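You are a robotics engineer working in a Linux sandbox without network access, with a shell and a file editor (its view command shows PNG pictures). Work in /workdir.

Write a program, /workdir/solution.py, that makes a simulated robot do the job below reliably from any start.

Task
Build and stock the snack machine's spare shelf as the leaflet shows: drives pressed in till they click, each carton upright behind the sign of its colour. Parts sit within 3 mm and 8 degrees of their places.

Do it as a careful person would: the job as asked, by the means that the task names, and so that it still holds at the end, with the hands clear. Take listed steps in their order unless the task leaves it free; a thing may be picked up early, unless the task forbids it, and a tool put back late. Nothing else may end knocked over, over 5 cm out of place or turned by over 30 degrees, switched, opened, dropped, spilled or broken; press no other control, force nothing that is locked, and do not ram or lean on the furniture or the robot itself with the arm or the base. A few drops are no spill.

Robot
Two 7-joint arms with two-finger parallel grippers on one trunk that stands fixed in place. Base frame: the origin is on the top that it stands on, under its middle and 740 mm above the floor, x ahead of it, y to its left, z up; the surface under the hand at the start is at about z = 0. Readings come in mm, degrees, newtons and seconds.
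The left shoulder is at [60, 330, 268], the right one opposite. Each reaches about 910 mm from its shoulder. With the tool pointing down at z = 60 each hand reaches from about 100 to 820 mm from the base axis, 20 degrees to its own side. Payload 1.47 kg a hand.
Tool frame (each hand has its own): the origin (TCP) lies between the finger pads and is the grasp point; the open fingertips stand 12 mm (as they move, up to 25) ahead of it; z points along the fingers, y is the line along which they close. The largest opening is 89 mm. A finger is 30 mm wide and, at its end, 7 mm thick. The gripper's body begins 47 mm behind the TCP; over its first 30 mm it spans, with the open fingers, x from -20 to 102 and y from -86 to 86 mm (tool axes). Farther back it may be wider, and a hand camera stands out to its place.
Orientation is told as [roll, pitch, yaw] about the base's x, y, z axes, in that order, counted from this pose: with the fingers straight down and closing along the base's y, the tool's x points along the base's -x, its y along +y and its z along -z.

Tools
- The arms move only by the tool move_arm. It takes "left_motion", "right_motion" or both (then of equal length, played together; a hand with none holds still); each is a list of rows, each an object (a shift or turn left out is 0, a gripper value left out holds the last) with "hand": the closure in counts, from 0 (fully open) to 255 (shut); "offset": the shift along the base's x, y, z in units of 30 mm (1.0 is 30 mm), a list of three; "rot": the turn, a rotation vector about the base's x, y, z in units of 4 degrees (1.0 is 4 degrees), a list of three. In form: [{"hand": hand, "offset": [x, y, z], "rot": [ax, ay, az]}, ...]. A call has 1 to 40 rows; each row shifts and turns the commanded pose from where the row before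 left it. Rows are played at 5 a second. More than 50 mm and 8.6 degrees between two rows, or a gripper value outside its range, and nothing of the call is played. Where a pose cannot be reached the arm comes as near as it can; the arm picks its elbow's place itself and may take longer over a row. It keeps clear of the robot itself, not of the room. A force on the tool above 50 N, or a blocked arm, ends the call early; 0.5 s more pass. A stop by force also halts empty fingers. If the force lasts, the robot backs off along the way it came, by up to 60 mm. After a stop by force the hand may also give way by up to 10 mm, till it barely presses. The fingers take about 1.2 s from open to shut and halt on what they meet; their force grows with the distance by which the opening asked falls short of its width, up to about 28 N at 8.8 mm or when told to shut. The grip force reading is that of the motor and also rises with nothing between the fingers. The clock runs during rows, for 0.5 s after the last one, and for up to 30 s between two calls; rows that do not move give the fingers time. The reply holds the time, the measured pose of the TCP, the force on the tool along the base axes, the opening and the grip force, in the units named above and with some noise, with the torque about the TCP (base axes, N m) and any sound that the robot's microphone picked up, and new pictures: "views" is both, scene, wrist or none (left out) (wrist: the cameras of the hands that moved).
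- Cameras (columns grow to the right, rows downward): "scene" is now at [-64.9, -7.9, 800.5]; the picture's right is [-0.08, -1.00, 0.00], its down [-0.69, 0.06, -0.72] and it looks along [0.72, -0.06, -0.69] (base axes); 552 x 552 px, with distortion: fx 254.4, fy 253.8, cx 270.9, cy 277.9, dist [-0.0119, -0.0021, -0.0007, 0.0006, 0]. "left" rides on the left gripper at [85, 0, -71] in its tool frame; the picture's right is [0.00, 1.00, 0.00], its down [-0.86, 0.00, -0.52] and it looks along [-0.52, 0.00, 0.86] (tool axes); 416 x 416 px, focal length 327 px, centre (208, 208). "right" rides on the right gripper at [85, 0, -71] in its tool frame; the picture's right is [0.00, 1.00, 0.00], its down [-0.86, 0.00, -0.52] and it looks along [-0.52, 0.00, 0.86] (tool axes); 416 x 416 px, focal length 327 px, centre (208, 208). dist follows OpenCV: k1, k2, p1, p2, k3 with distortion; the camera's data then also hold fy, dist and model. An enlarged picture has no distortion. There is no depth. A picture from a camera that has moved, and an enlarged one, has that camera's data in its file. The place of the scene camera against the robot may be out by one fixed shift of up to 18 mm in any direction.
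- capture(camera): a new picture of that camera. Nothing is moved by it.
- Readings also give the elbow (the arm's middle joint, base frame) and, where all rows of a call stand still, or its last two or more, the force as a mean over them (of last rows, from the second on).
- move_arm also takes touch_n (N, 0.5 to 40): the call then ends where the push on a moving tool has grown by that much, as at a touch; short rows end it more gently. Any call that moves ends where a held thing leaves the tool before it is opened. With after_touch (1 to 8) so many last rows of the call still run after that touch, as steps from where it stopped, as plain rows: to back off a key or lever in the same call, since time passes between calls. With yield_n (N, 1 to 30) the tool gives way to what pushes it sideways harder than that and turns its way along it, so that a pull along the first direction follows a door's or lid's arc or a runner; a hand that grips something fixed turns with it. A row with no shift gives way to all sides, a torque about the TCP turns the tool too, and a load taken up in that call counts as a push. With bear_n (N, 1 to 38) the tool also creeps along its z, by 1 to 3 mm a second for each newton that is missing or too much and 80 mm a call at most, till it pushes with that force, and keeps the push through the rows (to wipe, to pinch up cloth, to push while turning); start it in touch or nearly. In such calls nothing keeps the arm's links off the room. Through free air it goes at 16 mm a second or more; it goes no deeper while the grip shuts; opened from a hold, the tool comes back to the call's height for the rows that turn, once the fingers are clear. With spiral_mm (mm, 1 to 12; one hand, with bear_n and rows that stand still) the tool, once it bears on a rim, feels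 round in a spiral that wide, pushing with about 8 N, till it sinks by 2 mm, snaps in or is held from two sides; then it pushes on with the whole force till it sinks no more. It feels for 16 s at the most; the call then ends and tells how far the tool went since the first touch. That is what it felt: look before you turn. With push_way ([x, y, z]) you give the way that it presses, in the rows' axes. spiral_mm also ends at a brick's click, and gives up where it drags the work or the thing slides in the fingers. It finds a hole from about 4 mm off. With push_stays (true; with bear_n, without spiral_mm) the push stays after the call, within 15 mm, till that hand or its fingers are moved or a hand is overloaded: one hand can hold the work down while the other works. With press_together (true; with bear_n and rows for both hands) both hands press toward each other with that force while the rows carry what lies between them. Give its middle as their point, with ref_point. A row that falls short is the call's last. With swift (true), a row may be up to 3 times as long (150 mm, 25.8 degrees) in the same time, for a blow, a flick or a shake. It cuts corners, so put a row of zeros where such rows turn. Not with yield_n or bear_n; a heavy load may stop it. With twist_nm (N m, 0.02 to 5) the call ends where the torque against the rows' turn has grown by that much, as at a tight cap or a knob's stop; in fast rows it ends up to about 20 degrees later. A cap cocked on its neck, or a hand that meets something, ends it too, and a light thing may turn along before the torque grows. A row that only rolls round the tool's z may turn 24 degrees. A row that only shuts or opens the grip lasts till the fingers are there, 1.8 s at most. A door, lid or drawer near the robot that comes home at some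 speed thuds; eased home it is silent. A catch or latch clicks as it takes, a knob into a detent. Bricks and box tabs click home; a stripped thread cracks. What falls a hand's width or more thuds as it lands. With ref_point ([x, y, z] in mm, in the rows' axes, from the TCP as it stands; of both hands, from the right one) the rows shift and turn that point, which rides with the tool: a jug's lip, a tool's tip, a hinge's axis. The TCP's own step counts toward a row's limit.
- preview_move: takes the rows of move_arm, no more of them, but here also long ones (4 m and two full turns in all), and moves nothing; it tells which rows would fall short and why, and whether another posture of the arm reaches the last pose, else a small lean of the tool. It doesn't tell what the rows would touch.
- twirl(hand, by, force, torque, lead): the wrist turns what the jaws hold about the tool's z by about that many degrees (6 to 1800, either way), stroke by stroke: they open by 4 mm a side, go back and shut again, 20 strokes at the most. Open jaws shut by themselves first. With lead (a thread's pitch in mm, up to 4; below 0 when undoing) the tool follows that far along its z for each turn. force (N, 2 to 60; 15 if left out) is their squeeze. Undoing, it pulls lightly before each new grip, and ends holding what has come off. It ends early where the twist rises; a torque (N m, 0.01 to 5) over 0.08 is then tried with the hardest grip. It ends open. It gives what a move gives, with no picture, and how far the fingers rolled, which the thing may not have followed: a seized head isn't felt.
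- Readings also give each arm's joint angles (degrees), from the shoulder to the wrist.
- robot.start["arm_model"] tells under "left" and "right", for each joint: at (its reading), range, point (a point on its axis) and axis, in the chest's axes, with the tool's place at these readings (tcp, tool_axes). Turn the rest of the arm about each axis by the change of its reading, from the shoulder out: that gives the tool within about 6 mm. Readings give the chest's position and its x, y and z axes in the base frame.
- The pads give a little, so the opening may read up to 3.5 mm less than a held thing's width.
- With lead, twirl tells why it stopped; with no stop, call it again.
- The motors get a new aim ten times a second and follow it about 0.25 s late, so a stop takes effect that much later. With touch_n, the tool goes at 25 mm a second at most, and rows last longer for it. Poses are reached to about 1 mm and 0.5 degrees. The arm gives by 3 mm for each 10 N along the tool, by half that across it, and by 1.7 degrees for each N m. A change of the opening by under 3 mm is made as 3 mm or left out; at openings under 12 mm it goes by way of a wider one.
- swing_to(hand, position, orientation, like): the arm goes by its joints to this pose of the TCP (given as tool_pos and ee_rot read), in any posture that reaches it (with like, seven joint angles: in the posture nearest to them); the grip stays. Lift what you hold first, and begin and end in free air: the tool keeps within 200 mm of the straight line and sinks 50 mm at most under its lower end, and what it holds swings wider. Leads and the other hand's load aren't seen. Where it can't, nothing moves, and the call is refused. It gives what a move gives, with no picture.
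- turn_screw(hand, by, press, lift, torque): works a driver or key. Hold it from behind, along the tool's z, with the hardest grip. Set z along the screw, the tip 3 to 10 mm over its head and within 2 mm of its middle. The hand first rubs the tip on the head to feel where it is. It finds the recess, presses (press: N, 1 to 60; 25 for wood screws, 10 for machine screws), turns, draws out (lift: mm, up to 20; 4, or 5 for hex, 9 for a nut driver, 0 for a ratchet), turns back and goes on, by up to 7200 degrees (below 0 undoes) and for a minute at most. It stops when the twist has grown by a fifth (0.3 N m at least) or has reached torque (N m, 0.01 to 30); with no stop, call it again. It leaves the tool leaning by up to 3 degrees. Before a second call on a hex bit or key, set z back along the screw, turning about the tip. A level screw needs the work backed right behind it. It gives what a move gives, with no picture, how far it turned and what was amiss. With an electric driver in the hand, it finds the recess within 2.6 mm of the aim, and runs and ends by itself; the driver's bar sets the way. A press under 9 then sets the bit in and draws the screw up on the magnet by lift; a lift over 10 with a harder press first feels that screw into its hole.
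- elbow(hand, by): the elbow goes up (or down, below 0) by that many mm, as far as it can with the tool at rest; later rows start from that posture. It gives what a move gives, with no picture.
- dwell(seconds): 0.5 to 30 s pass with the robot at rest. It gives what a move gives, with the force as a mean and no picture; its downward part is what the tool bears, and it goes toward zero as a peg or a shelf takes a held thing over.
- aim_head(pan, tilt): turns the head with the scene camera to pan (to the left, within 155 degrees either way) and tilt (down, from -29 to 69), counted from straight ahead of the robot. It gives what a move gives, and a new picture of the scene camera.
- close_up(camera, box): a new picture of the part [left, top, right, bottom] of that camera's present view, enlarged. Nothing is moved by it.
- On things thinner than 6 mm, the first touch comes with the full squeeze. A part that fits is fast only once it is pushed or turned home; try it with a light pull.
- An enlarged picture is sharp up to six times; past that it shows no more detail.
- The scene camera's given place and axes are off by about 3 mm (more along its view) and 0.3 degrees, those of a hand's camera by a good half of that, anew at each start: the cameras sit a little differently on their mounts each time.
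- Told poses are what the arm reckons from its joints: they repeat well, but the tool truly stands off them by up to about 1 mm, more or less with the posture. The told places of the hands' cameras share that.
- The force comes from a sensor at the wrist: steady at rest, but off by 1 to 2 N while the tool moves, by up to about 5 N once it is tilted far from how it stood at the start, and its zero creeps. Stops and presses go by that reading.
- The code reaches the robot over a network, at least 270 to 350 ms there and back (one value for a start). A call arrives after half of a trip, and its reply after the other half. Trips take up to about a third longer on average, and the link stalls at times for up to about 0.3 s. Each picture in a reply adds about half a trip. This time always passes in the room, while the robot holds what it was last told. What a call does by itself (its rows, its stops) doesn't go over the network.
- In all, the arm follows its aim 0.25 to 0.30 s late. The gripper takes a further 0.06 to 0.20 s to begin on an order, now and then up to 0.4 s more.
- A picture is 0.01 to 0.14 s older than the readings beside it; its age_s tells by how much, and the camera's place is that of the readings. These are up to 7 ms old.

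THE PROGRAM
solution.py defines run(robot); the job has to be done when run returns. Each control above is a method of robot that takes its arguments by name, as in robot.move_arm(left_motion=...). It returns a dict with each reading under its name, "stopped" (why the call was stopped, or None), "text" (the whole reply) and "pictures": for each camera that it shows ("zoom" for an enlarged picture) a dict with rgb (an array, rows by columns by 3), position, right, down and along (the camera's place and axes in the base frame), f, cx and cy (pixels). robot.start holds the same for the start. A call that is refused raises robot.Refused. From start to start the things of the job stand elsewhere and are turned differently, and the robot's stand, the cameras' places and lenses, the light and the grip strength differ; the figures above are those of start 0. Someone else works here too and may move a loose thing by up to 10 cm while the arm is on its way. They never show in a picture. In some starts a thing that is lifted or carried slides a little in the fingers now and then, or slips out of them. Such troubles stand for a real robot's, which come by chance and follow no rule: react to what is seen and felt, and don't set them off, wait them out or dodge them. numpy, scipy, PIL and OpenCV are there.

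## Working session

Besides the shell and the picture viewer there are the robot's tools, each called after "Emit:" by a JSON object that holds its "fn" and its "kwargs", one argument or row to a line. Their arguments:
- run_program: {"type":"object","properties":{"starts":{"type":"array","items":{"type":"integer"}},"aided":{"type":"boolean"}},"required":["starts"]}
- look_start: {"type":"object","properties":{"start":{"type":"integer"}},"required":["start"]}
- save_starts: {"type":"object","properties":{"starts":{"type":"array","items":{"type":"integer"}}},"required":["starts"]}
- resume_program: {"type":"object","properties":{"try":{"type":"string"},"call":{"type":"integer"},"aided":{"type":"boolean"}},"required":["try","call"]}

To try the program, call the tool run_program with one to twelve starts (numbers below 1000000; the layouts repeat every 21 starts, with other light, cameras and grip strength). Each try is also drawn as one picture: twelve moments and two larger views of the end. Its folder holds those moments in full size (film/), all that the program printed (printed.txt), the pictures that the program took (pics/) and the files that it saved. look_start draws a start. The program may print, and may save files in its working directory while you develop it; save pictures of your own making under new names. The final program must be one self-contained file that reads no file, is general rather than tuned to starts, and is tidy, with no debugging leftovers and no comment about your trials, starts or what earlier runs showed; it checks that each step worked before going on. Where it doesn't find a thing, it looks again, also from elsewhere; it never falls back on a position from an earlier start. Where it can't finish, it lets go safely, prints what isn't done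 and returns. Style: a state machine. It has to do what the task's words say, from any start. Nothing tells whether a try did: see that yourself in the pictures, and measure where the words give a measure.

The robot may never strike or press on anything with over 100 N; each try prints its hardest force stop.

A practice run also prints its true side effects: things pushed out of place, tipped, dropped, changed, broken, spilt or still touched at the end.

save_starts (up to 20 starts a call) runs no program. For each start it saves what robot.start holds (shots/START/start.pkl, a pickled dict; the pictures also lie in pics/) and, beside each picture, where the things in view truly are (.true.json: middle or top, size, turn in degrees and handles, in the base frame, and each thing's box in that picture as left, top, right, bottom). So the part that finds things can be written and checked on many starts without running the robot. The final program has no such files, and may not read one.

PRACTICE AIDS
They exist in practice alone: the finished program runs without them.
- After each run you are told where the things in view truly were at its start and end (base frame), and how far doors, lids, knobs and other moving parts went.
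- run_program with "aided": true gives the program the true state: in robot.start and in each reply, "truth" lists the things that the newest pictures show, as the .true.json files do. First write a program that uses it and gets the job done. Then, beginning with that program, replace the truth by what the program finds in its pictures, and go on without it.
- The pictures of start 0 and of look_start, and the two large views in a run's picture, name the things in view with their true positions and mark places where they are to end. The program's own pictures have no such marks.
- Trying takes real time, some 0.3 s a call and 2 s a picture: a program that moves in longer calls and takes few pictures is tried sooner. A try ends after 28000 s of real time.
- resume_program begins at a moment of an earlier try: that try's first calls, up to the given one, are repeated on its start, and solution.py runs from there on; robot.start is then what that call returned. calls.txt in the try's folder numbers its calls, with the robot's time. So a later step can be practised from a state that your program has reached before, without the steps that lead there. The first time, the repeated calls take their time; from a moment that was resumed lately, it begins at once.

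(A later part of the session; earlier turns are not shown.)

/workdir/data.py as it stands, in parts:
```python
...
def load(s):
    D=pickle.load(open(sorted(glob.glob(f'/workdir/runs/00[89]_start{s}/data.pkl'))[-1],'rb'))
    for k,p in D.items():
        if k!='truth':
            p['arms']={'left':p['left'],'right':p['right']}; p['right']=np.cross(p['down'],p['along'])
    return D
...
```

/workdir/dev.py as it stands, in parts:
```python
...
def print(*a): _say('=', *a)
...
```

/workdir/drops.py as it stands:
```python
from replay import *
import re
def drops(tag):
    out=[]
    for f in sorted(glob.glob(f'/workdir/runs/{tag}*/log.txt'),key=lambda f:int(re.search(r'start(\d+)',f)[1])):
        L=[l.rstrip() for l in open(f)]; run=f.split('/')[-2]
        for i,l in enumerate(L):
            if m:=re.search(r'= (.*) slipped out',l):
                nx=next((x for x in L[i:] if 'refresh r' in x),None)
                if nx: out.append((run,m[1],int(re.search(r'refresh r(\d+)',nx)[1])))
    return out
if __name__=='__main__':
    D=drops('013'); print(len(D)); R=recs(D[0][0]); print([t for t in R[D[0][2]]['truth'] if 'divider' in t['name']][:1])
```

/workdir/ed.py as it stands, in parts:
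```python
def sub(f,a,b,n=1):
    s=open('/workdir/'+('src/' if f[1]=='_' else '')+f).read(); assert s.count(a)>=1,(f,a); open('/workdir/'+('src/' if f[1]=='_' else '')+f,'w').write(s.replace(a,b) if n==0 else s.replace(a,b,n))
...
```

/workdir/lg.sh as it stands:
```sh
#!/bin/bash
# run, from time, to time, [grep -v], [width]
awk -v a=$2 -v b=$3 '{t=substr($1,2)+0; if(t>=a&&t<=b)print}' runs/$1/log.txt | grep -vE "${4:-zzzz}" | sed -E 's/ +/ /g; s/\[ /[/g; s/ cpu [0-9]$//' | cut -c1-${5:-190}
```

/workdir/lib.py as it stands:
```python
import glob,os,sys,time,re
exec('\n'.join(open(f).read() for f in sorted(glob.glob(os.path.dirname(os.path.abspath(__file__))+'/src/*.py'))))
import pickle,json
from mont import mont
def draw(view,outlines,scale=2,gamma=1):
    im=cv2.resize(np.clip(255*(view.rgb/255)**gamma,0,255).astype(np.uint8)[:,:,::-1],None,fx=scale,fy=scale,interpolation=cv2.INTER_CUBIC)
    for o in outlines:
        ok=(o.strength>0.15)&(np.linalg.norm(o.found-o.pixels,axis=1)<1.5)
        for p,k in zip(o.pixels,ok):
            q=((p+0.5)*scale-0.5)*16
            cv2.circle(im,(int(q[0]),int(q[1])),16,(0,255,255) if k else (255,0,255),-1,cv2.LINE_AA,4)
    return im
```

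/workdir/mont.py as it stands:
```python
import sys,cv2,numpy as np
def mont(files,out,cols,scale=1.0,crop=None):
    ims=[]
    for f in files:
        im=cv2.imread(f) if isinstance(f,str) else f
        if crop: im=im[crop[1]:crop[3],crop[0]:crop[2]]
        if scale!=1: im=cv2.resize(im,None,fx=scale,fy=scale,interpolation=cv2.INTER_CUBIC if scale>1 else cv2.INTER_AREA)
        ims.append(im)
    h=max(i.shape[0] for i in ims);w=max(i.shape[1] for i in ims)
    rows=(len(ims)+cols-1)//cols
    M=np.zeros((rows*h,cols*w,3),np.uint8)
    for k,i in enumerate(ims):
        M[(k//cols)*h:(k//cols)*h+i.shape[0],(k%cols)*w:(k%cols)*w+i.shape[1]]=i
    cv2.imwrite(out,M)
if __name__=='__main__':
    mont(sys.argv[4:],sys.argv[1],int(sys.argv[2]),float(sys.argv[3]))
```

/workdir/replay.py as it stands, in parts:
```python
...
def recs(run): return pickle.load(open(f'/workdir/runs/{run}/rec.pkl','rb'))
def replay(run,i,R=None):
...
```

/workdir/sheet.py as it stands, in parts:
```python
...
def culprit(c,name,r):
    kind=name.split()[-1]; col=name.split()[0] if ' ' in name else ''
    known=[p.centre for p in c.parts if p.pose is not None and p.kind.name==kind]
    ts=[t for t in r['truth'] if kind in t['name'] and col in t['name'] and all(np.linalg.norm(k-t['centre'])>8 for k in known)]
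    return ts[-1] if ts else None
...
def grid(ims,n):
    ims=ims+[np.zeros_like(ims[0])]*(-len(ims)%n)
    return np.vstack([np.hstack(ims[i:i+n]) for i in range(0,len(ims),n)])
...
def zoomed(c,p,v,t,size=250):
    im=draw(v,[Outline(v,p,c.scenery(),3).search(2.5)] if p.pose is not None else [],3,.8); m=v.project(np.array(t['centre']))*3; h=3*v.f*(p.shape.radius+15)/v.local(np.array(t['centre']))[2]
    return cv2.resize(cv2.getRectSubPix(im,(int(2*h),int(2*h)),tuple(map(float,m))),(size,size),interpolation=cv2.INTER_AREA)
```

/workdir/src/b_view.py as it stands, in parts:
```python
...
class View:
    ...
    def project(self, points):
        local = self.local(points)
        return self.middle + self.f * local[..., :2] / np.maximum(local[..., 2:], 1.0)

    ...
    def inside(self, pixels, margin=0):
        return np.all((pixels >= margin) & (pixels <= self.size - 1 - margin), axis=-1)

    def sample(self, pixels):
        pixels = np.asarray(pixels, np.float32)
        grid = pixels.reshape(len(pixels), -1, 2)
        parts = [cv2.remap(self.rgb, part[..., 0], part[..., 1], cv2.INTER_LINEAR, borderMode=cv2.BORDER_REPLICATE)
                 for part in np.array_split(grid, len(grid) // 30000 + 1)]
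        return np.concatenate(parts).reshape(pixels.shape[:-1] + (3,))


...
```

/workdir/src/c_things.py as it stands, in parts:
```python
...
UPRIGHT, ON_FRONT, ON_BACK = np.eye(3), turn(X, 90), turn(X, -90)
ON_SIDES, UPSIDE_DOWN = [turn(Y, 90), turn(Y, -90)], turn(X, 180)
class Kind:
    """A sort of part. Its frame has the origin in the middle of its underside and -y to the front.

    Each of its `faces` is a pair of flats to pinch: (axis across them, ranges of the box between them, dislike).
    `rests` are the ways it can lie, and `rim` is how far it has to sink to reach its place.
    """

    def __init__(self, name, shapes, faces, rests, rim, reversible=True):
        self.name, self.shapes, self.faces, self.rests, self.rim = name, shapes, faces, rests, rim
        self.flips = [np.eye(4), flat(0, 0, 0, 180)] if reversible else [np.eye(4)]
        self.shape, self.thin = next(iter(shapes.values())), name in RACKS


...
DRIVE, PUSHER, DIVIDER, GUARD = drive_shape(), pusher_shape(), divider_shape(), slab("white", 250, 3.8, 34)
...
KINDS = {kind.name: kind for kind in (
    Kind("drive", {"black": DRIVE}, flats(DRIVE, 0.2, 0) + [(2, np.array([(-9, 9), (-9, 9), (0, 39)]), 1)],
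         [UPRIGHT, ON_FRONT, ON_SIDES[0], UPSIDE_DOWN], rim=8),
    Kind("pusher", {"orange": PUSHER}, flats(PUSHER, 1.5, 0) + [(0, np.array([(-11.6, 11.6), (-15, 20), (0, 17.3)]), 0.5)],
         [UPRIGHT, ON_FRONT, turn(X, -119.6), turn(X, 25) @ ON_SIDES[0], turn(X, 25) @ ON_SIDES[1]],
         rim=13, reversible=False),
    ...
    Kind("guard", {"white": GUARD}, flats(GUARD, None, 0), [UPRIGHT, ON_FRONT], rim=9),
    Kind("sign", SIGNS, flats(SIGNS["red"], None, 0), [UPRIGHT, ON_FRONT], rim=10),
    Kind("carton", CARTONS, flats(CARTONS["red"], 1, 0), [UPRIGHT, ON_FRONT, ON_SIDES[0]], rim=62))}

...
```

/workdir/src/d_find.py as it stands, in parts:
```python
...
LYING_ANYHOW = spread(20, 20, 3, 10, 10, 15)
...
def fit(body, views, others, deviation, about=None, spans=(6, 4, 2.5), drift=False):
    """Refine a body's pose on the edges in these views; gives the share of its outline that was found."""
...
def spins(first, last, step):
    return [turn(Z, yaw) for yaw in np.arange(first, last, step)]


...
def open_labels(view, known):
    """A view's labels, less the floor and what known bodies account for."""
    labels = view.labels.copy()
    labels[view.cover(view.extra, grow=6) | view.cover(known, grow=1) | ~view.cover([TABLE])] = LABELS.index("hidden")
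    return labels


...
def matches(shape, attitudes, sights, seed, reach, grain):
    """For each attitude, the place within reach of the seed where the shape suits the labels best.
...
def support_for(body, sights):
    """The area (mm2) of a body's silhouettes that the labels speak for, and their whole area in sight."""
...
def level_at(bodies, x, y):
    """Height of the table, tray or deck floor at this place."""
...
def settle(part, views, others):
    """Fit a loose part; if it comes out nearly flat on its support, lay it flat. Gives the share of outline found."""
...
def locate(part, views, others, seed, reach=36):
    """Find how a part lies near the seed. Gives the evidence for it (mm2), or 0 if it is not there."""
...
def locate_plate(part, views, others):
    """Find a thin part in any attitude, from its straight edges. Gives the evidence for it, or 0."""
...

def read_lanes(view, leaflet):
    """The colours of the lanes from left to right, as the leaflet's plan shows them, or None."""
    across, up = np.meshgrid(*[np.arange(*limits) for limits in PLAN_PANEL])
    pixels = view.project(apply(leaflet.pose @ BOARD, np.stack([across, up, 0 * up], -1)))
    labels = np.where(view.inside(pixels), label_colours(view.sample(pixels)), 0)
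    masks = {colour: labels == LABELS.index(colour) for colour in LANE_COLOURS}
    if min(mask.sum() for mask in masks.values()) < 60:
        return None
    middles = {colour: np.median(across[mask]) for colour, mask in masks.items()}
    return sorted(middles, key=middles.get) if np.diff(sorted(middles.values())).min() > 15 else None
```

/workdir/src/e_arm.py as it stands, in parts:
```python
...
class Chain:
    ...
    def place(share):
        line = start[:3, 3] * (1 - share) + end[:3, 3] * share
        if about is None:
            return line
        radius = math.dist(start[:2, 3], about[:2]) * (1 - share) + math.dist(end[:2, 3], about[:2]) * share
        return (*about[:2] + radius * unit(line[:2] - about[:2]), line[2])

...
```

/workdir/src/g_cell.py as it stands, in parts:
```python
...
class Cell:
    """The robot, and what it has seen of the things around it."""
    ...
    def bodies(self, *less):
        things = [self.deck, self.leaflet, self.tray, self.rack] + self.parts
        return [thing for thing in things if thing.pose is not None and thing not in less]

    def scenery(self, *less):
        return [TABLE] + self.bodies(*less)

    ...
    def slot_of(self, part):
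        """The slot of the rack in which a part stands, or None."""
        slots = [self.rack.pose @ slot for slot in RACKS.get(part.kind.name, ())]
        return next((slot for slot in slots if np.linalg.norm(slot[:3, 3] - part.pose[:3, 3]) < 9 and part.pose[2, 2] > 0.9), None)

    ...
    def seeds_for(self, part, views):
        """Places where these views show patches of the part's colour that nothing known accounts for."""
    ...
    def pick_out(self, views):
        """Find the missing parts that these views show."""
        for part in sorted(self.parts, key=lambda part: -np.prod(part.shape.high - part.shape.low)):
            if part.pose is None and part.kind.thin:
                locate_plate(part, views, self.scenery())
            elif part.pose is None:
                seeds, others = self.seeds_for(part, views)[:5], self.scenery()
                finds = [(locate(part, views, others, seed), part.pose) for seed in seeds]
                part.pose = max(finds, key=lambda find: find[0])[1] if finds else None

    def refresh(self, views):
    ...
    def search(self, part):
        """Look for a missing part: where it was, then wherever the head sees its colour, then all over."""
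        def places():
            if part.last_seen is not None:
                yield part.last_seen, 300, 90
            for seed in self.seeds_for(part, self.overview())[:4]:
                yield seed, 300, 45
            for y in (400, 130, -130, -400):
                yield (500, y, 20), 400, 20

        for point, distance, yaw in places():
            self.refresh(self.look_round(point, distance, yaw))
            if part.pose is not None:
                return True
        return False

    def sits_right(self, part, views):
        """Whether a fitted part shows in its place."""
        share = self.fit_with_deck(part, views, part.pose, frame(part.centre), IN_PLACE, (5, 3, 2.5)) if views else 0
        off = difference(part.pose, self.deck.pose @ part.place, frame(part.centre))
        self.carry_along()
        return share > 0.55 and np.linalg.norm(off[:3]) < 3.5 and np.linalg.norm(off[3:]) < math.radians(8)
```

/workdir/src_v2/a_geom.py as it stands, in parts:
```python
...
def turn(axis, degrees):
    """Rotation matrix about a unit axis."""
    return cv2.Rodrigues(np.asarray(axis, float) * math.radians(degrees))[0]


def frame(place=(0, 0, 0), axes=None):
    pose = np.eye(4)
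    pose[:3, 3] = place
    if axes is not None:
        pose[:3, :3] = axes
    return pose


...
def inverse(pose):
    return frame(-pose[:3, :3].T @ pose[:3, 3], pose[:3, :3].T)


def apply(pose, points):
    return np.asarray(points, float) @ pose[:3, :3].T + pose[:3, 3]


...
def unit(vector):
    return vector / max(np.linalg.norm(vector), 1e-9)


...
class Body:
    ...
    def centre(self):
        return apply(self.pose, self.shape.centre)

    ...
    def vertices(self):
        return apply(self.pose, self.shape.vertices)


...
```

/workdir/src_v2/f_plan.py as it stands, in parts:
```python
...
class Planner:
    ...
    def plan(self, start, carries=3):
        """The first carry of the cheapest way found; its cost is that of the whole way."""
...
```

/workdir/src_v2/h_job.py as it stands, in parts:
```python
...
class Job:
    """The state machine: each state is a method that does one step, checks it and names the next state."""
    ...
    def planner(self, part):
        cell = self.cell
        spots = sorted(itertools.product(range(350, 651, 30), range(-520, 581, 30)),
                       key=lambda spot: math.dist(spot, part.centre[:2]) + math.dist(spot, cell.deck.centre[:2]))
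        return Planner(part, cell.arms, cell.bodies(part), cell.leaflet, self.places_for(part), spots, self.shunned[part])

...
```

View /tmp/s.png

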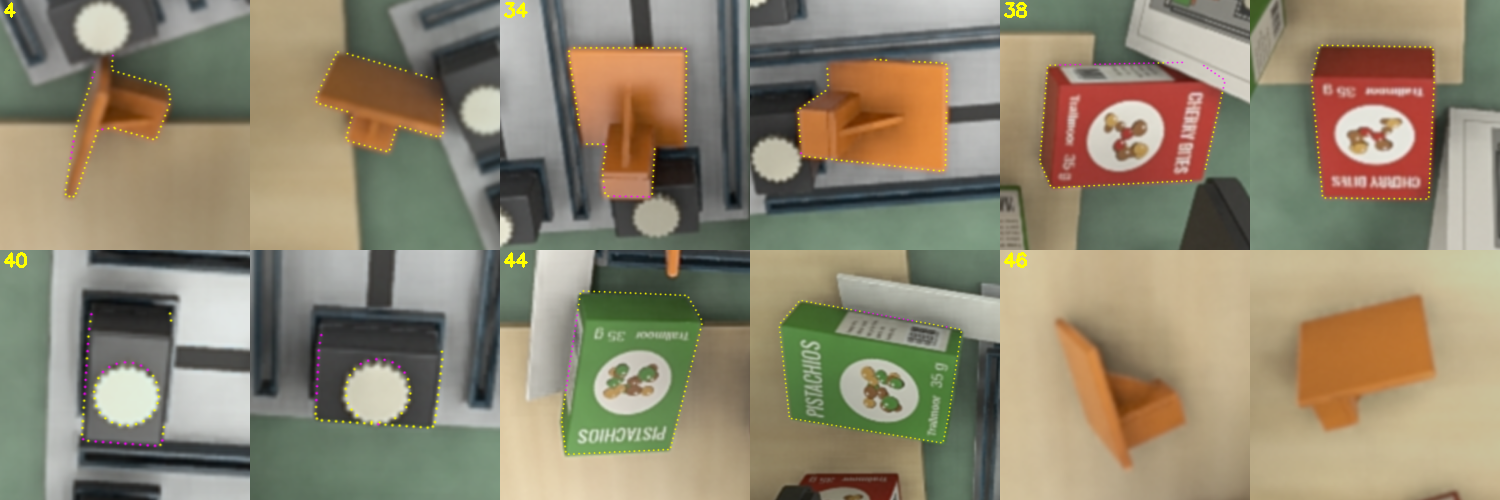

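```bash
cd /workdir && python3 - <<'EOF'
from sheet import *
D=drops('013'); run,name,i=D[46]; c,_,vs,r=replay(run,i); p=next(p for p in c.parts if p.name==name and p.pose is None); t=culprit(c,name,r)
print(c.seeds_for(p,vs),t['centre'],[v.camera.gain for v in vs],[v.sample(v.project(np.array([t['centre']]))) for v in vs])
sights=[(v,open_labels(v,[b for b in c.bodies() if isinstance(b,Part)])) for v in vs]
for score,pose in matches(p.shape,[s@q for q in p.kind.rests for s in spins(0,360,12)],sights,(*t['centre'][:2],8),36,2.)[:4]:
    p.pose=pose; a=pose[2,:3]; sh=settle(p,vs,c.scenery()); print(score,a,sh,p.pose[2,:3].round(2).tolist(),p.centre,support_for(p,sights))
def face(p,v,side,k=2):
    lo,hi=p.shape.low,p.shape.high; y=lo[1] if side<0 else hi[1]
    x,z=np.meshgrid(np.arange(lo[0],hi[0],1/k)*-side,np.arange(hi[2],lo[2],-1/k))
    return np.clip(v.sample(v.project(apply(p.pose,np.stack([x,0*x+y,z],-1)))),0,255).astype(np.uint8)[:,:,::-1]
ims=[]
for k in (14,33,38,13,6,30,50,60,61):
    run,name,i=D[k]; c,_,vs,r=replay(run,i); p=next(p for p in c.parts if p.name==name and p.pose is None)
    c.parts=[q for q in c.parts if q.pose is not None or q is p]; c.pick_out(vs); v=vs[0]
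    f=face(p,v,np.sign(apply(inverse(p.pose),v.origin)[1]),3 if 'carton' in name else 4); im=np.zeros((290,204,3),np.uint8); im[:f.shape[0],:f.shape[1]]=f; ims.append(im)
cv2.imwrite('/tmp/s.png',grid(ims,9)[:, :1836])
EOF
```

```text
[array([536.6, 192.1,  43.5])] [522.0, 187.0, 27.0] [array([0.8, 0.8, 0.8], dtype=float32), array([0.8, 0.8, 0.8], dtype=float32)] [array([[110.3,  75.5,  47.8]], dtype=float32), array([[168.4,  91.5,  30.5]], dtype=float32)]
2410.388671875 [-0.9  0.4  0. ] 0.1836734693877551 [-0.91, 0.42, 0.0] [542.1 191.6  41.4] (np.float64(1923.13619498283), np.float64(4231.368796591784))
2363.33203125 [-0.9  0.4  0. ] 0.23563218390804597 [-0.83, 0.38, 0.42] [540.  195.8  43.7] (np.float64(2135.1542558568667), np.float64(4375.281436348763))
2303.83203125 [ 0.  -0.9 -0.5] 0.31213872832369943 [0.1, -0.91, -0.4] [530.5 194.9  18.3] (np.float64(2473.864619382815), np.float64(7124.636182528011))
2285.37890625 [-0.9  0.4  0. ] 0.30864197530864196 [-0.91, 0.39, 0.14] [541.6 197.8  37.9] (np.float64(2150.1515207565544), np.float64(4546.51673586871))
```

View /tmp/s.png

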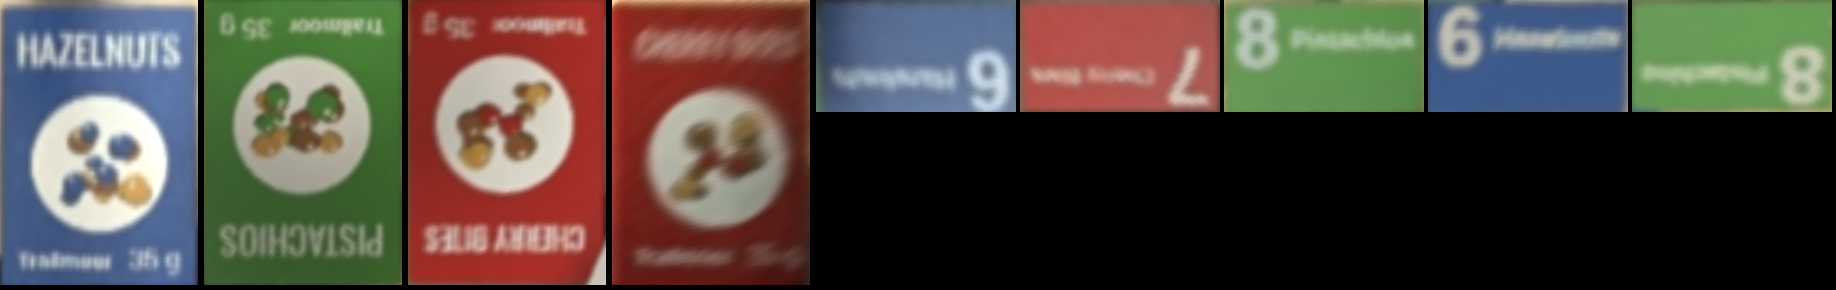

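```bash
cd /workdir && python3 - <<'EOF'
from lib import *
seen=collections.Counter()
for f in glob.glob('shots/*/pics/*scene*.true.json'):
    d=json.load(open(f)); d=d if isinstance(d,list) else d.get('things',d)
    for t in d:
        if any(k in t['name'] for k in ('pusher','drive','carton')): seen[(t['name'].split()[-1],round(t['tilt']/5)*5,round(t['centre'][2]),tuple(np.round(t['foot_top_z']).tolist()))]+=1
print(seen)
h=ConvexHull(PUSHER.vertices); com=np.array([0,-9,23.])
for n in {tuple(np.round(e,2)) for e in h.equations}:
    n=np.array(n); on=PUSHER.vertices[np.abs(PUSHER.vertices@n[:3]+n[3])<.7]
    if len(on)>2 and np.linalg.norm(np.ptp(on,axis=0))>30 and np.linalg.svd(on-on.mean(0))[1][1]>6: print('up',-n[:3],'centre height',round(-(n[:3]@PUSHER.centre+n[3]),1))
EOF
```

```text
Counter({('carton', 0, 56, (8.0, 103.0)): 60, ('pusher', 0, 39, (8.0, 70.0)): 47, ('drive', 0, 28, (8.0, 47.0)): 11, ('drive', 90, 23, (8.0, 38.0)): 9, ('pusher', 0, 31, (0.0, 62.0)): 4, ('pusher', 90, 20, (0.0, 40.0)): 2, ('pusher', 15, 35, (0.0, 70.0)): 2, ('pusher', 10, 34, (-3.0, 71.0)): 1, ('pusher', 15, 35, (-4.0, 74.0)): 1, ('pusher', 15, 36, (-2.0, 73.0)): 1, ('pusher', 10, 36, (0.0, 73.0)): 1, ('pusher', 15, 35, (-4.0, 75.0)): 1})
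up [ 0.01 -0.    1.  ] centre height 31.2
up [-0.01 -0.    1.  ] centre height 31.2
up [ 0.   -0.78 -0.63] centre height 6.8
up [ 0.91 -0.41  0.  ] centre height 18.8
up [0. 0. 1.] centre height 31.1
up [-0.91 -0.41 -0.  ] centre height 18.8
up [ 0.  1. -0.] centre height 20.0
```

```bash
cd /workdir && python3 - <<'EOF'
from ed import *
sub('c_things.py','turn(X, -119.6), turn(X, 25) @ ON_SIDES[0], turn(X, 25) @ ON_SIDES[1]','turn(X, -129), turn(X, -24.5) @ ON_SIDES[0], turn(X, -24.5) @ ON_SIDES[1]')
sub('c_things.py','''`rests` are the ways it can lie, and `rim` is how far it has to sink to reach its place.
''','''`rests` are the ways it can lie, and `rim` is how far it has to sink to reach its place. `marks` are the
    ranges of x and z in which its front and back are printed white; they tell its top from its bottom.
''')
sub('c_things.py','''rests, rim, reversible=True):
        self.name, self.shapes, self.faces, self.rests, self.rim = name, shapes, faces, rests, rim
''','''rests, rim, marks=(), reversible=True):
        self.name, self.shapes, self.faces, self.rests, self.rim, self.marks = name, shapes, faces, rests, rim, marks
''')
sub('c_things.py','[UPRIGHT, ON_FRONT], rim=10),','[UPRIGHT, ON_FRONT], rim=10, marks=[((-21, 21), (16, 21))]),')
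sub('c_things.py','[UPRIGHT, ON_FRONT, ON_SIDES[0]], rim=62))}','[UPRIGHT, ON_FRONT, ON_SIDES[0]], rim=62,\n         marks=[((-9, 9), (20, 28)), ((-24, 24), (75, 82))]))}')
sub('d_find.py','def read_lanes(','''def whiteness(part, views):
    """How white these views show the patches of a part that should be printed."""
    total = weight = 0.0
    for view, ranges in itertools.product(views, part.kind.marks):
        eye = unit(apply(inverse(part.pose), view.origin) - part.shape.centre)
        x, z = np.meshgrid(*[np.linspace(*limits, 15) for limits in ranges])
        pixels = view.project(apply(part.pose, np.stack([x, 0 * x + np.sign(eye[1]) * part.shape.high[1], z], -1)))
        if view.inside(pixels).all():
            rgb = view.sample(pixels)
            total, weight = total + eye[1] ** 2 * np.mean(rgb.min(-1) / rgb.max(-1).clip(1)), weight + eye[1] ** 2
    return total / max(weight, 0.3)


def tell_top(part, views, others):
    """A fallen part may fit its outline either way up: decide by its print or by its rounded corners."""
    options = []
    for part.pose in (part.pose, part.pose @ frame(2 * part.shape.centre, turn(Y, 180))):
        share = 0 if part.kind.marks else fit(part, views, others, LYING_ANYHOW, spans=(3, 2), drift=True)
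        options.append((share + whiteness(part, views) + 0.04 * part.pose[2, 2], part.pose))
    part.pose = max(options, key=lambda option: option[0])[1]
    return abs(options[0][0] - options[1][0])


def read_lanes(''')
sub('g_cell.py','''            if part.pose is None and part.kind.thin:
                locate_plate(part, views, self.scenery())
            elif part.pose is None:
                seeds, others = self.seeds_for(part, views)[:5], self.scenery()
                finds = [(locate(part, views, others, seed), part.pose) for seed in seeds]
                part.pose = max(finds, key=lambda find: find[0])[1] if finds else None
''','''            if part.pose is not None:
                continue
            others = self.scenery()
            if part.kind.thin:
                locate_plate(part, views, others)
            else:
                finds = [(locate(part, views, others, seed), part.pose) for seed in self.seeds_for(part, views)[:5]]
                part.pose = max(finds, key=lambda find: find[0])[1] if finds else None
            if part.pose is not None and (part.kind.thin or part.kind.marks):
                tell_top(part, views, others)
''')
EOF
cat > ttop.py <<'EOF'
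from sheet import *
ims=[]; cache={}
for k,(run,name,i) in enumerate(drops('013')):
    if not re.search('divider|carton|sign',name) and k!=46: continue
    R=cache.get(run) or recs(run); cache[run]=R
    c,_,vs,r=replay(run,i,R)
    p=next(p for p in c.parts if p.name==name and p.pose is None)
    c.parts=[q for q in c.parts if q.pose is not None or q is p]; c.pick_out(vs)
    if p.pose is None: print(k,'none',end=' | '); continue
    m=tell_top(p,vs,c.scenery(p)) if k!=46 else 0; print(k,name[-4:],'%.2f'%m,end=' | ')
    v=max(vs,key=lambda v:abs(unit(v.origin-p.centre)@p.pose[:3,1])); lo,hi=p.shape.low-4,p.shape.high+4; side=np.sign(apply(inverse(p.pose),v.origin)[1])
    x,z=np.meshgrid(np.linspace(lo[0],hi[0],120)*-side,np.linspace(hi[2],lo[2],90))
    im=np.clip(v.sample(v.project(apply(p.pose,np.stack([x,0*x+side*p.shape.high[1],z],-1)))),0,255).astype(np.uint8)[:,:,::-1].copy(); cv2.putText(im,str(k),(50,50),0,.5,(255,0,255),1); ims.append(im)
cv2.imwrite('/tmp/s.png',grid(ims,10))
EOF
python3 ttop.py
```

```text
0 ider 0.13 | 1 ider 0.15 | 6 sign 0.19 | 7 rton 0.15 | 10 ider 0.10 | 12 sign 0.09 | 13 rton 0.45 | 14 rton 0.31 | 18 ider 0.08 | 19 ider 0.09 | 21 sign 0.28 | 22 rton 0.13 | 25 none | 26 ider 0.13 | 29 ider 0.19 | 30 sign 0.15 | 31 rton 0.36 | 32 rton 0.23 | 33 rton 0.34 | 36 ider 0.09 | 37 ider 0.09 | 38 rton 0.48 | 41 ider 0.11 | 42 ider 0.12 | 44 rton 0.31 | 45 rton 0.40 | 46 sher 0.00 | 47 ider 0.14 | 48 ider 0.06 | 50 sign 0.21 | 51 none | 53 ider 0.09 | 55 none | 56 rton 0.18 | 57 rton 0.30 | 60 sign 0.31 | 61 sign 0.21 | 
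```

View /tmp/s.png

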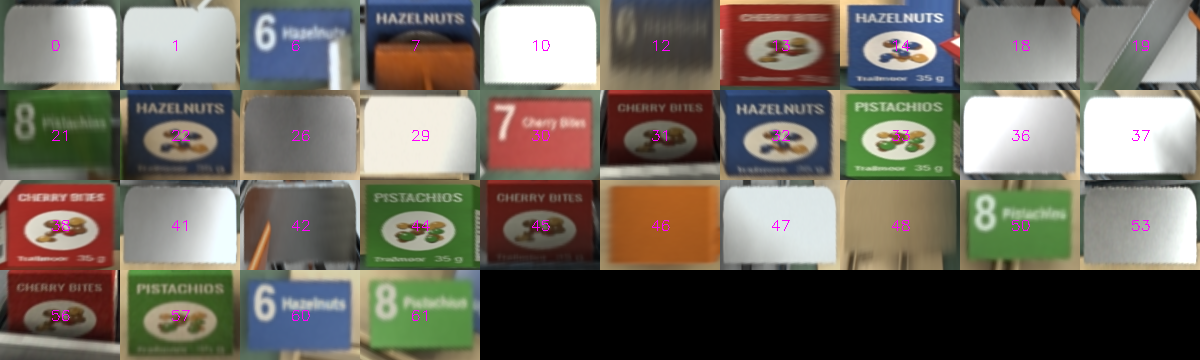

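```bash
cd /workdir && cat > mkcases.py <<'EOF'
from sheet import *
out={}; cache={}
for k,(run,name,i) in enumerate(drops(sys.argv[1])):
    R=cache.get(run) or recs(run); cache[run]=R
    c,_,vs,r=replay(run,i,R)
    p=next(p for p in c.parts if p.name==name and p.pose is None); idx=c.parts.index(p); allp=c.parts
    c.parts=[q for q in c.parts if q.pose is not None or q is p]; c.pick_out(vs)
    if p.pose is not None: out[k]=(run,name,idx,[(b.pose,getattr(b,'place',None)) for b in [c.deck,c.leaflet,c.tray,c.rack]+allp])
pickle.dump(out,open(f'cases{sys.argv[1]}.pkl','wb'))
EOF
python3 mkcases.py 013
cat > tplan.py <<'EOF'
from sheet import *
class _R: pass
def case(C):
    run,name,idx,st=C; rb=_R(); rb.start=pickle.load(open('/workdir/shots/1/start.pkl','rb')); j=Job(rb); c=j.cell; j.lanes=['blue','red','green']
    for b,(pose,place) in zip([c.deck,c.leaflet,c.tray,c.rack]+c.parts,st):
        b.pose=pose
        if isinstance(b,Part): b.place=place
    p=c.parts[idx]
    for q in c.parts:
        if q is not p and q.place is None and q.pose is not None and (level_at([c.deck],*q.centre[:2]) or q.kind.thin and c.slot_of(q) is None): q.pose=None
    return j,c,p
if __name__=='__main__':
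  for k,C in pickle.load(open(f'cases{sys.argv[1]}.pkl','rb')).items():
    if len(sys.argv)>2 and str(k) not in sys.argv[2:]: continue
    j,c,p=case(C); t0=time.time(); pl=j.planner(p); t=pl.plan(p.pose,3)
    print(k,p.name[-4:],'g%d'%len(pl.goals) if not pl.goals else '','NONE' if not t else ('F' if t.final else 'R' if t.relay else 'S')+'%.0f'%t.cost,'%.0fs'%(time.time()-t0) if time.time()-t0>4 else '',end='| ',flush=True)
EOF
python3 tplan.py 013
```

```text
0 ider  R5 | 1 ider  R5 | 2 uard  R6 | 3 rive  S9 | 4 sher  F2 | 5 uard  F2 | 6 sign  R10 | 7 rton  F0 | 8 rive  F1 | 9 sher  F8 | 10 ider  NONE | 11 uard  F2 | 12 sign  F2 | 13 rton  F6 | 14 rton  S13 7s| 15 rive  S8 | 16 sher  F8 | 17 sher  F7 | 18 ider  NONE | 19 ider  R9 | 20 uard  F2 | 21 sign  NONE | 22 rton  F0 | 23 rive  S10 | 24 sher  S7 | 26 ider  R7 | 27 uard  R5 | 28 sher  S10 | 29 ider  NONE | 30 sign  NONE | 31 rton  F0 | 32 rton  F3 | 33 rton  S11 10s| 34 sher  F9 | 35 sher  F1 | 36 ider  R5 | 37 ider  R5 | 38 rton  S13 10s| 39 rive  S11 10s| 40 rive  F1 | 41 ider  NONE | 42 ider  F4 | 43 uard  R6 | 44 rton  S8 | 45 rton  F0 | 46 sher  S7 | 47 ider  R8 | 48 ider  F0 | 49 uard  R7 | 50 sign  R5 | 52 sher  F1 | 53 ider  NONE | 54 uard  R7 | 56 rton  F0 | 57 rton  F0 | 58 sher  F1 | 59 uard  R6 | 60 sign  NONE | 61 sign  NONE | 
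```

```bash
cd /workdir && cat > tconf.py <<'EOF'
from sheet import *
D=drops('013'); ims=[]
for k,(run,name,idx,st) in pickle.load(open('cases013.pkl','rb')).items():
    R=recs(run); pose=st[4+idx][0]; cen=apply(pose,Cell.__init__ and KINDS[name.split()[-1]].shape.centre)
    ids=[i for i,r in enumerate(R) if i>D[k][2] and r['name']=='confirm' and r['views'] and r['views'][-1][4]>400 and len(r['views'])==2 and r['part'] is not None and r['state'][4+r['part']][0] is not None and np.linalg.norm(r['state'][4+r['part']][0][:2,3]-cen[:2])<60
         and any(np.linalg.norm(t['centre']-cen)<5 for t in r['truth'])]
    if not ids: continue
    c,p,vs,r=replay(run,ids[0],R)
    if p.name!=name: continue
    p.pose=pose; t=min(r['truth'],key=lambda t:np.linalg.norm(t['centre']-cen)); e0=p.centre-t['centre']
    sh=settle(p,vs,c.scenery(p)); e1=p.centre-t['centre']; print(k,name[-4:],'%.2f'%sh,e0,e1,end=' | ')
    if sh<.7 or np.linalg.norm(e1)>3: im=np.hstack([zoomed(c,p,v,t) for v in vs]); cv2.putText(im,str(k),(3,16),0,.6,(0,255,255),2); ims.append(im)
cv2.imwrite('/tmp/s.png',grid(ims,3))
EOF
python3 tconf.py | sed 's/  */ /g'
```

```text
0 ider 0.99 [ 0.5 -0. -0.7] [ 1.4 -0.5 -1.8] | 1 ider 0.89 [ 0.5 -1.1 -1.3] [0.3 0.3 0.6] | 2 uard 1.00 [ 0.5 0.3 -0.2] [-0.5 -0.1 -0.7] | 4 sher 0.92 [ 0.1 0.4 -2.8] [ 0.9 0.6 -1.2] | 7 rton 0.95 [ 1.1 0.5 -1.5] [ 1.1 0.5 -1.5] | 8 rive 0.97 [-0. -0.1 -0.5] [ 0. -0. -0.5] | 9 sher 0.97 [ 0.5 0.4 -1.7] [ 0.5 0.2 -0.1] | 13 rton 0.86 [-1.4 0.4 -0.1] [-0.1 0.3 -0.1] | 14 rton 0.99 [ 0.6 0.5 -0.2] [ 0.8 0.1 -0.2] | 15 rive 0.86 [ 0.3 -0.2 0. ] [ 0.5 -0.1 0. ] | 16 sher 0.98 [-0.4 0.3 -2.2] [0.1 0.2 0.4] | 17 sher 0.98 [-0.4 0.3 -1.8] [-0.1 0.6 -1.2] | 18 ider 0.79 [-0.9 -0.4 -1.7] [ 0.2 0.1 -0.5] | 19 ider 0.79 [-0.9 -0.7 -1.6] [ 0.2 0.1 -0.5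] | 22 rton 0.99 [ 0.2 -0.6 -0.5] [ 0.4 0.3 -1.3] | 23 rive 0.99 [ 0.8 -0.4 0. ] [0.5 0.4 0. ] | 28 sher 1.00 [ 0.3 -1. 0. ] [ 0.3 -0.2 0. ] | 29 ider 0.71 [0.4 1.4 0.3] [2. 0.9 4.4] | 30 sign 0.99 [ 0.8 -0.8 -2.6] [ 0.7 -0.1 -0.5] | 31 rton 0.95 [ 0.3 -0.7 -1.5] [-0.1 0. -1.5] | 34 sher 0.97 [-1.1 0.1 -3.3] [-0.8 0.4 -0.4] | 35 sher 1.00 [ 0.5 -0.3 0.1] [0.2 0.1 0.1] | 36 ider 0.98 [ 0.8 -0.2 -1.7] [ 0.3 -0.4 -1.3] | 37 ider 0.98 [ 0.6 0.4 -1.1] [ 0.3 -0.4 -1.2] | 38 rton 0.91 [-1.2 -0.1 -2.3] [-0.9 0.3 -1.9] | 39 rive 0.88 [ 0.3 -0.7 0. ] [ 0.2 -0.6 0. ] | 40 rive 0.82 [ 0.3 -0.8 -2.5] [ 0.6 -0.9 -2.5] | 44 rton 0.49 [ 0.1 -0.1 3.7] [-0.5 0.2 -0.2] | 45 rton 0.64 [ 0.3 0.2 -1.8] [ 0.1 0.7 -2.5] | 47 ider 0.95 [ 0.9 -0.8 -1.8] [ 1.2 -0.2 -1.9] | 52 sher 1.00 [0.3 0. 0.1] [ 0.2 -0.1 0.1] | 54 uard 0.96 [-1.1 -0.1 -1.4] [ 0.7 -1.7 -1.6] | 56 rton 0.91 [ 0.5 -0.6 -1.3] [ 0.7 -0.1 -1.1] | 57 rton 0.94 [ 0.5 0. -0.5] [ 0.7 0.3 -0.5] | 58 sher 0.94 [0.4 1. 0.1] [-0.1 0.9 0.1] | 59 uard 1.00 [-0.4 0.4 0.4] [ 0.1 0.8 -0.3] | 
```

View /tmp/s.png

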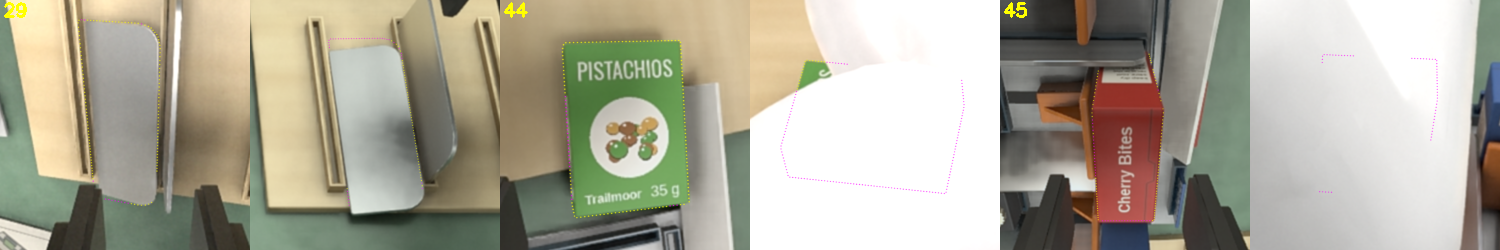

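```bash
cd /workdir && ./lg.sh 013_start18 966 995 'follow_deck' 170; ./lg.sh 013_start1 860 867 zzz 230 | grep SHORT; ./lg.sh 013_start13 1596 1604 zzz 230 | grep -E "SHORT|GRASP"; ./lg.sh 013_start15 272 286 zzz 200; ./lg.sh 013_start12 112 123 zzz 200;  ./lg.sh 013_start10 272 283 zzz 200; ./lg.sh 013_start9 362 383 follow_deck 170
```

```text
[970 #449] sits_right r134 drive True 0.95 off [0.2 0. -0. 0.5 0.1 0.2] | err [-0.2 0.1 -0.9] tilt 0 yaw -7.0
[970 #449] sits_right r135 drive True 0.97 off [-0.1 0.1 -0. -0.4 0.2 0.1] | none near
[970 #449] sits_right r136 drive True 0.98 off [-0.2 -0.2 0. -0.2 -0.2 -0.3] | none near
[970 #449] sits_right r137 pusher True 0.96 off [-0.1 0.7 -0.1 -0.8 0.3 -0.1] | err [0.4 -0.9 -0.3] tilt 0 yaw -7.0
[970 #449] sits_right r138 pusher True 0.92 off [0.3 0.1 -0.1 -0.5 -0.3 0.3] | err [-0.7 -0.7 -0.3] tilt 0 yaw -6.0
[970 #449] sits_right r139 pusher True 0.81 off [0.7 0.8 -0.1 -0.8 0.1 -0.4] | err [-0.2 -0.3 -0.3] tilt 0 yaw -7.0
[970 #449] sits_right r140 divider True 0.99 off [0.3 0.4 -0.1 -0.1 -0.6 -0.1] | err [-0.2 -0.3 -0.4] tilt 0 yaw -7.0
[970 #449] sits_right r141 divider True 0.97 off [-0. 0.7 -0.1 -0.3 0.1 0. ] | err [0.6 -1.3 -0.4] tilt 0 yaw -7.0
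[970 #449] sits_right r142 divider True 0.96 off [0.3 1.2 -0.3 -0.4 -0.5 -1.7] | err [-0.5 0.7 -0.3] tilt 0 yaw 173.0
[970 #449] sits_right r143 divider True 0.92 off [0.3 -0.1 -0.5 0.5 -3.4 1.3] | err [1.2 -1. -0.4] tilt 0 yaw -7.0
[970 #449] sits_right r144 guard False 0.45 off [0.1 0.2 -0. -0.2 0. 0. ] | err [-0.1 -0.7 -0.4] tilt 0 yaw 173.0
[982 #453] sits_right r145 guard True 0.96 off [0.3 -0.5 -0. -0.3 -0.2 -0.1] | err [-0.4 0. -0.4] tilt 0 yaw 173.0
[982 #453] sits_right r146 red sign False 0.5 off [-0.3 -1. -0. 0.3 -0.1 -0.1] | err [-0. 0.6 -0.4] tilt 0 yaw 174.0
[992 #457] sits_right r147 red sign True 1.0 off [-0.3 0.6 -0.2 0.4 -0.4 -0.5] | err [0.2 -0.4 -0.4] tilt 0 yaw 174.0
[992 #457] sits_right r148 red carton True 0.81 off [1.9 -0.5 -0.3 0.6 0. 0.4] | err [-1.5 0.5 -0.9] tilt 0 yaw 174.0
[992 #457] sits_right r149 green carton True 1.0 off [-0.8 1.3 -0.3 -1.2 0. 0.3] | err [1.3 -2.3 -0.8] tilt 0 yaw -6.0
[992 #457] sits_right r150 blue carton True 0.97 off [1.3 0. -0.3 -0.6 0. 0.1] | err [-1.2 -0.1 -0.9] tilt 0 yaw -7.0
[992 #457] REVIEW > FINISH
[866 #360] SHORT left [2.9 0.1 0.1 -0.2 -0.2 0.2] [9.6 33.1 39.2 90.2 -22.5 64.5 -117.1] [0. 0. -0.4] ['hardest press of base, trunk or arm so far: 39 N']
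[1602 #640] SHORT left [11.5 53.7 13.3 -4.4 7.5 22.8] [175.3 38. -137.1 139.5 32.5 54.1 -175.5] [-0.5 -0.2 -0.1] []
[1603 #641] SHORT left [10.6 49.7 13.1 -3.8 7.4 22.3] [174.9 37.6 -136.2 138.8 32. 54.3 -175.2] [-0.5 0.1 -0.2] []
[274 #118] confirm r35 pusher True 0.96 [502.3 490.5 39.1] moved [0.2 1.6 -0.2 0. 0. -0.3] | err [1.3 0.9 0.1] tilt 0 yaw 42.0
[274 #118] APPROACH > GRASP
[285 #123] GRASP > CHOOSE width 20.8 F [-0.2 0.3 0. ] grip 0.2
[285 #123] CHOOSE > SEARCH
[122 #40] GRASP > CHOOSE width 46.8 F [-0.1 -0.2 -0.4] grip 0.1
[122 #40] CHOOSE > SEARCH
[282 #116] GRASP > CHOOSE width 20.8 F [0.1 0.6 0.3] grip 0.1
[282 #116] CHOOSE > SEARCH
[363 #151] touch left at [572. 50.1 72.9] short [0.6 0.1 9.1] F [0.7 -0.8 0.8] T [0.11, 0.03, 0.12]
[365 #154] sight_load r41 0.78 n2 grip [-0.9 0.1 3.2 0.1 -1.1 -0.2] deck [489.8 -114. ] -2.50 | err [-0.8 -2.7 -1.1] tilt 2 yaw -90.0
[369 #156] touch left at [571.4 49.9 72.3] short [-0.1 -0.2 7.5] F [0.3 -0.3 0.1] T [0.06, 0.0, 0.07]
[371 #159] sight_load r42 0.78 n2 grip [-0.9 0.1 3.4 0.1 -1.3 -0.2] deck [489.3 -114. ] -2.48 | err [-0. -1.7 -2.3] tilt 1 yaw -90.0
[375 #161] touch left at [571.6 50. 72.5] short [0.2 -0.1 7.6] F [0.1 0.1 0.6] T [0.09, 0.02, 0.06]
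[377 #164] sight_load r43 0.77 n2 grip [-0.8 0.1 2.9 0.1 -0.9 -0.2] deck [489.4 -114.1] -2.49 | err [0. -2.3 -0.7] tilt 1 yaw -90.0
[381 #166] touch left at [572. 50. 71.4] short [0.3 -0.1 6.7] F [0.2 0.1 0.7] T [0.08, 0.03, 0.04]
[382 #167] ALIGN > PUT_BACK
```

```bash
cd /workdir && sed -n 118,124p runs/013_start15/calls.txt | tr '\n' ';'; sed -n 35,41p runs/013_start12/calls.txt | tr '\n' ';'; echo; ./lg.sh 013_start15 266 305 'follow|sight' 220 | tail -9; ./lg.sh 013_start12 100 140 'follow|sight' 220 | cut -c1-200 | tail -11; grep -l "hardest press" runs/01[23]*/log.txt
```

```text
118 274.1 s close_up;119 275.6 s move_arm;120 279.7 s move_arm;121 281.4 s move_arm;122 283.0 s move_arm;123 284.9 s move_arm;124 290.3 s move_arm;35 110.3 s close_up;36 111.7 s move_arm;37 116.2 s move_arm;38 118.0 s move_arm;39 119.9 s move_arm;40 121.9 s move_arm;41 123.4 s move_arm;
[285 #123] CHOOSE > SEARCH
[296 #127] confirm r37 pusher True 0.81 [509.1 593.9 31.9] moved [0.1 2.2 1.5 -10.1 0.1 8.2] | err [-1.2 1.1 -2.8] tilt 17 yaw -39.0
[296 #127] confirm r38 green carton True 1.0 [388.2 441.6 55.5] moved [-0.2 0.5 -0.2 0. 0. 0.1] | err [0.2 -0.5 -0.5] tilt 0 yaw 10.0
[296 #127] confirm r39 blue carton True 1.0 [376.5 523.7 55.5] moved [-0.7 0.8 -0.4 -0. -0. -0.9] | err [-0.3 0.5 -0.5] tilt 0 yaw 87.0
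[296 #127] refresh r36 found pusher [566.2 420.5 39.1] | missing 
[296 #127] SEARCH > CHOOSE
[296 #127] CHOOSE > APPROACH pusher [566.2 420.5 39.1] left to place [416.9 162. 6.6] cost 1.2 w5 open 21/17 tilt 0/0 tcp [-19.2 -17.6 58.5]
[303 #130] confirm r40 pusher True 0.84 [565.6 421.3 39.1] moved [-0.6 0.8 -0.1 -0. -0. -0.3] | err [0.5 1.2 0.1] tilt 0 yaw 40.0
[303 #130] APPROACH > GRASP
[110 #35] APPROACH > GRASP
[122 #40] GRASP > CHOOSE width 46.8 F [-0.1 -0.2 -0.4] grip 0.1
[122 #40] CHOOSE > SEARCH
[129 #44] confirm r12 drive True 0.95 [589.8 334.9 27.5] moved [-0.4 -0.4 -0.3 0. 0. -0.1] | none near
[129 #44] confirm r13 pusher True 0.99 [452.4 518.9 20. ] moved [-0.8 -0.2 -0.2 -0. -0. 0.3] | err [0.6 0. 0.1] tilt 90 yaw -158.0
[129 #44] confirm r14 pusher True 0.93 [462.2 373.7 39.1] moved [-0.7 -0. -0.3 0. 0. -0. ] | err [-0.7 0.5 0.1] tilt 0 yaw 58.0
[129 #44] refresh r11 found drive [519. 388.3 27.5] | missing 
[129 #44] SEARCH > CHOOSE
[129 #44] CHOOSE > APPROACH drive [589.8 334.9 27.5] left to place [526.9 77.6 6.6] cost 0.9 w30 open 46/42 tilt 0/0 tcp [0. 0. 37.4]
[134 #47] confirm r15 drive True 0.97 [589.8 335.8 27.5] moved [0. 0.9 -0.5 0. -0. 0.2] | none near
[134 #47] APPROACH > GRASP
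runs/013_start1/log.txt
runs/013_start12/log.txt
runs/013_start15/log.txt
```

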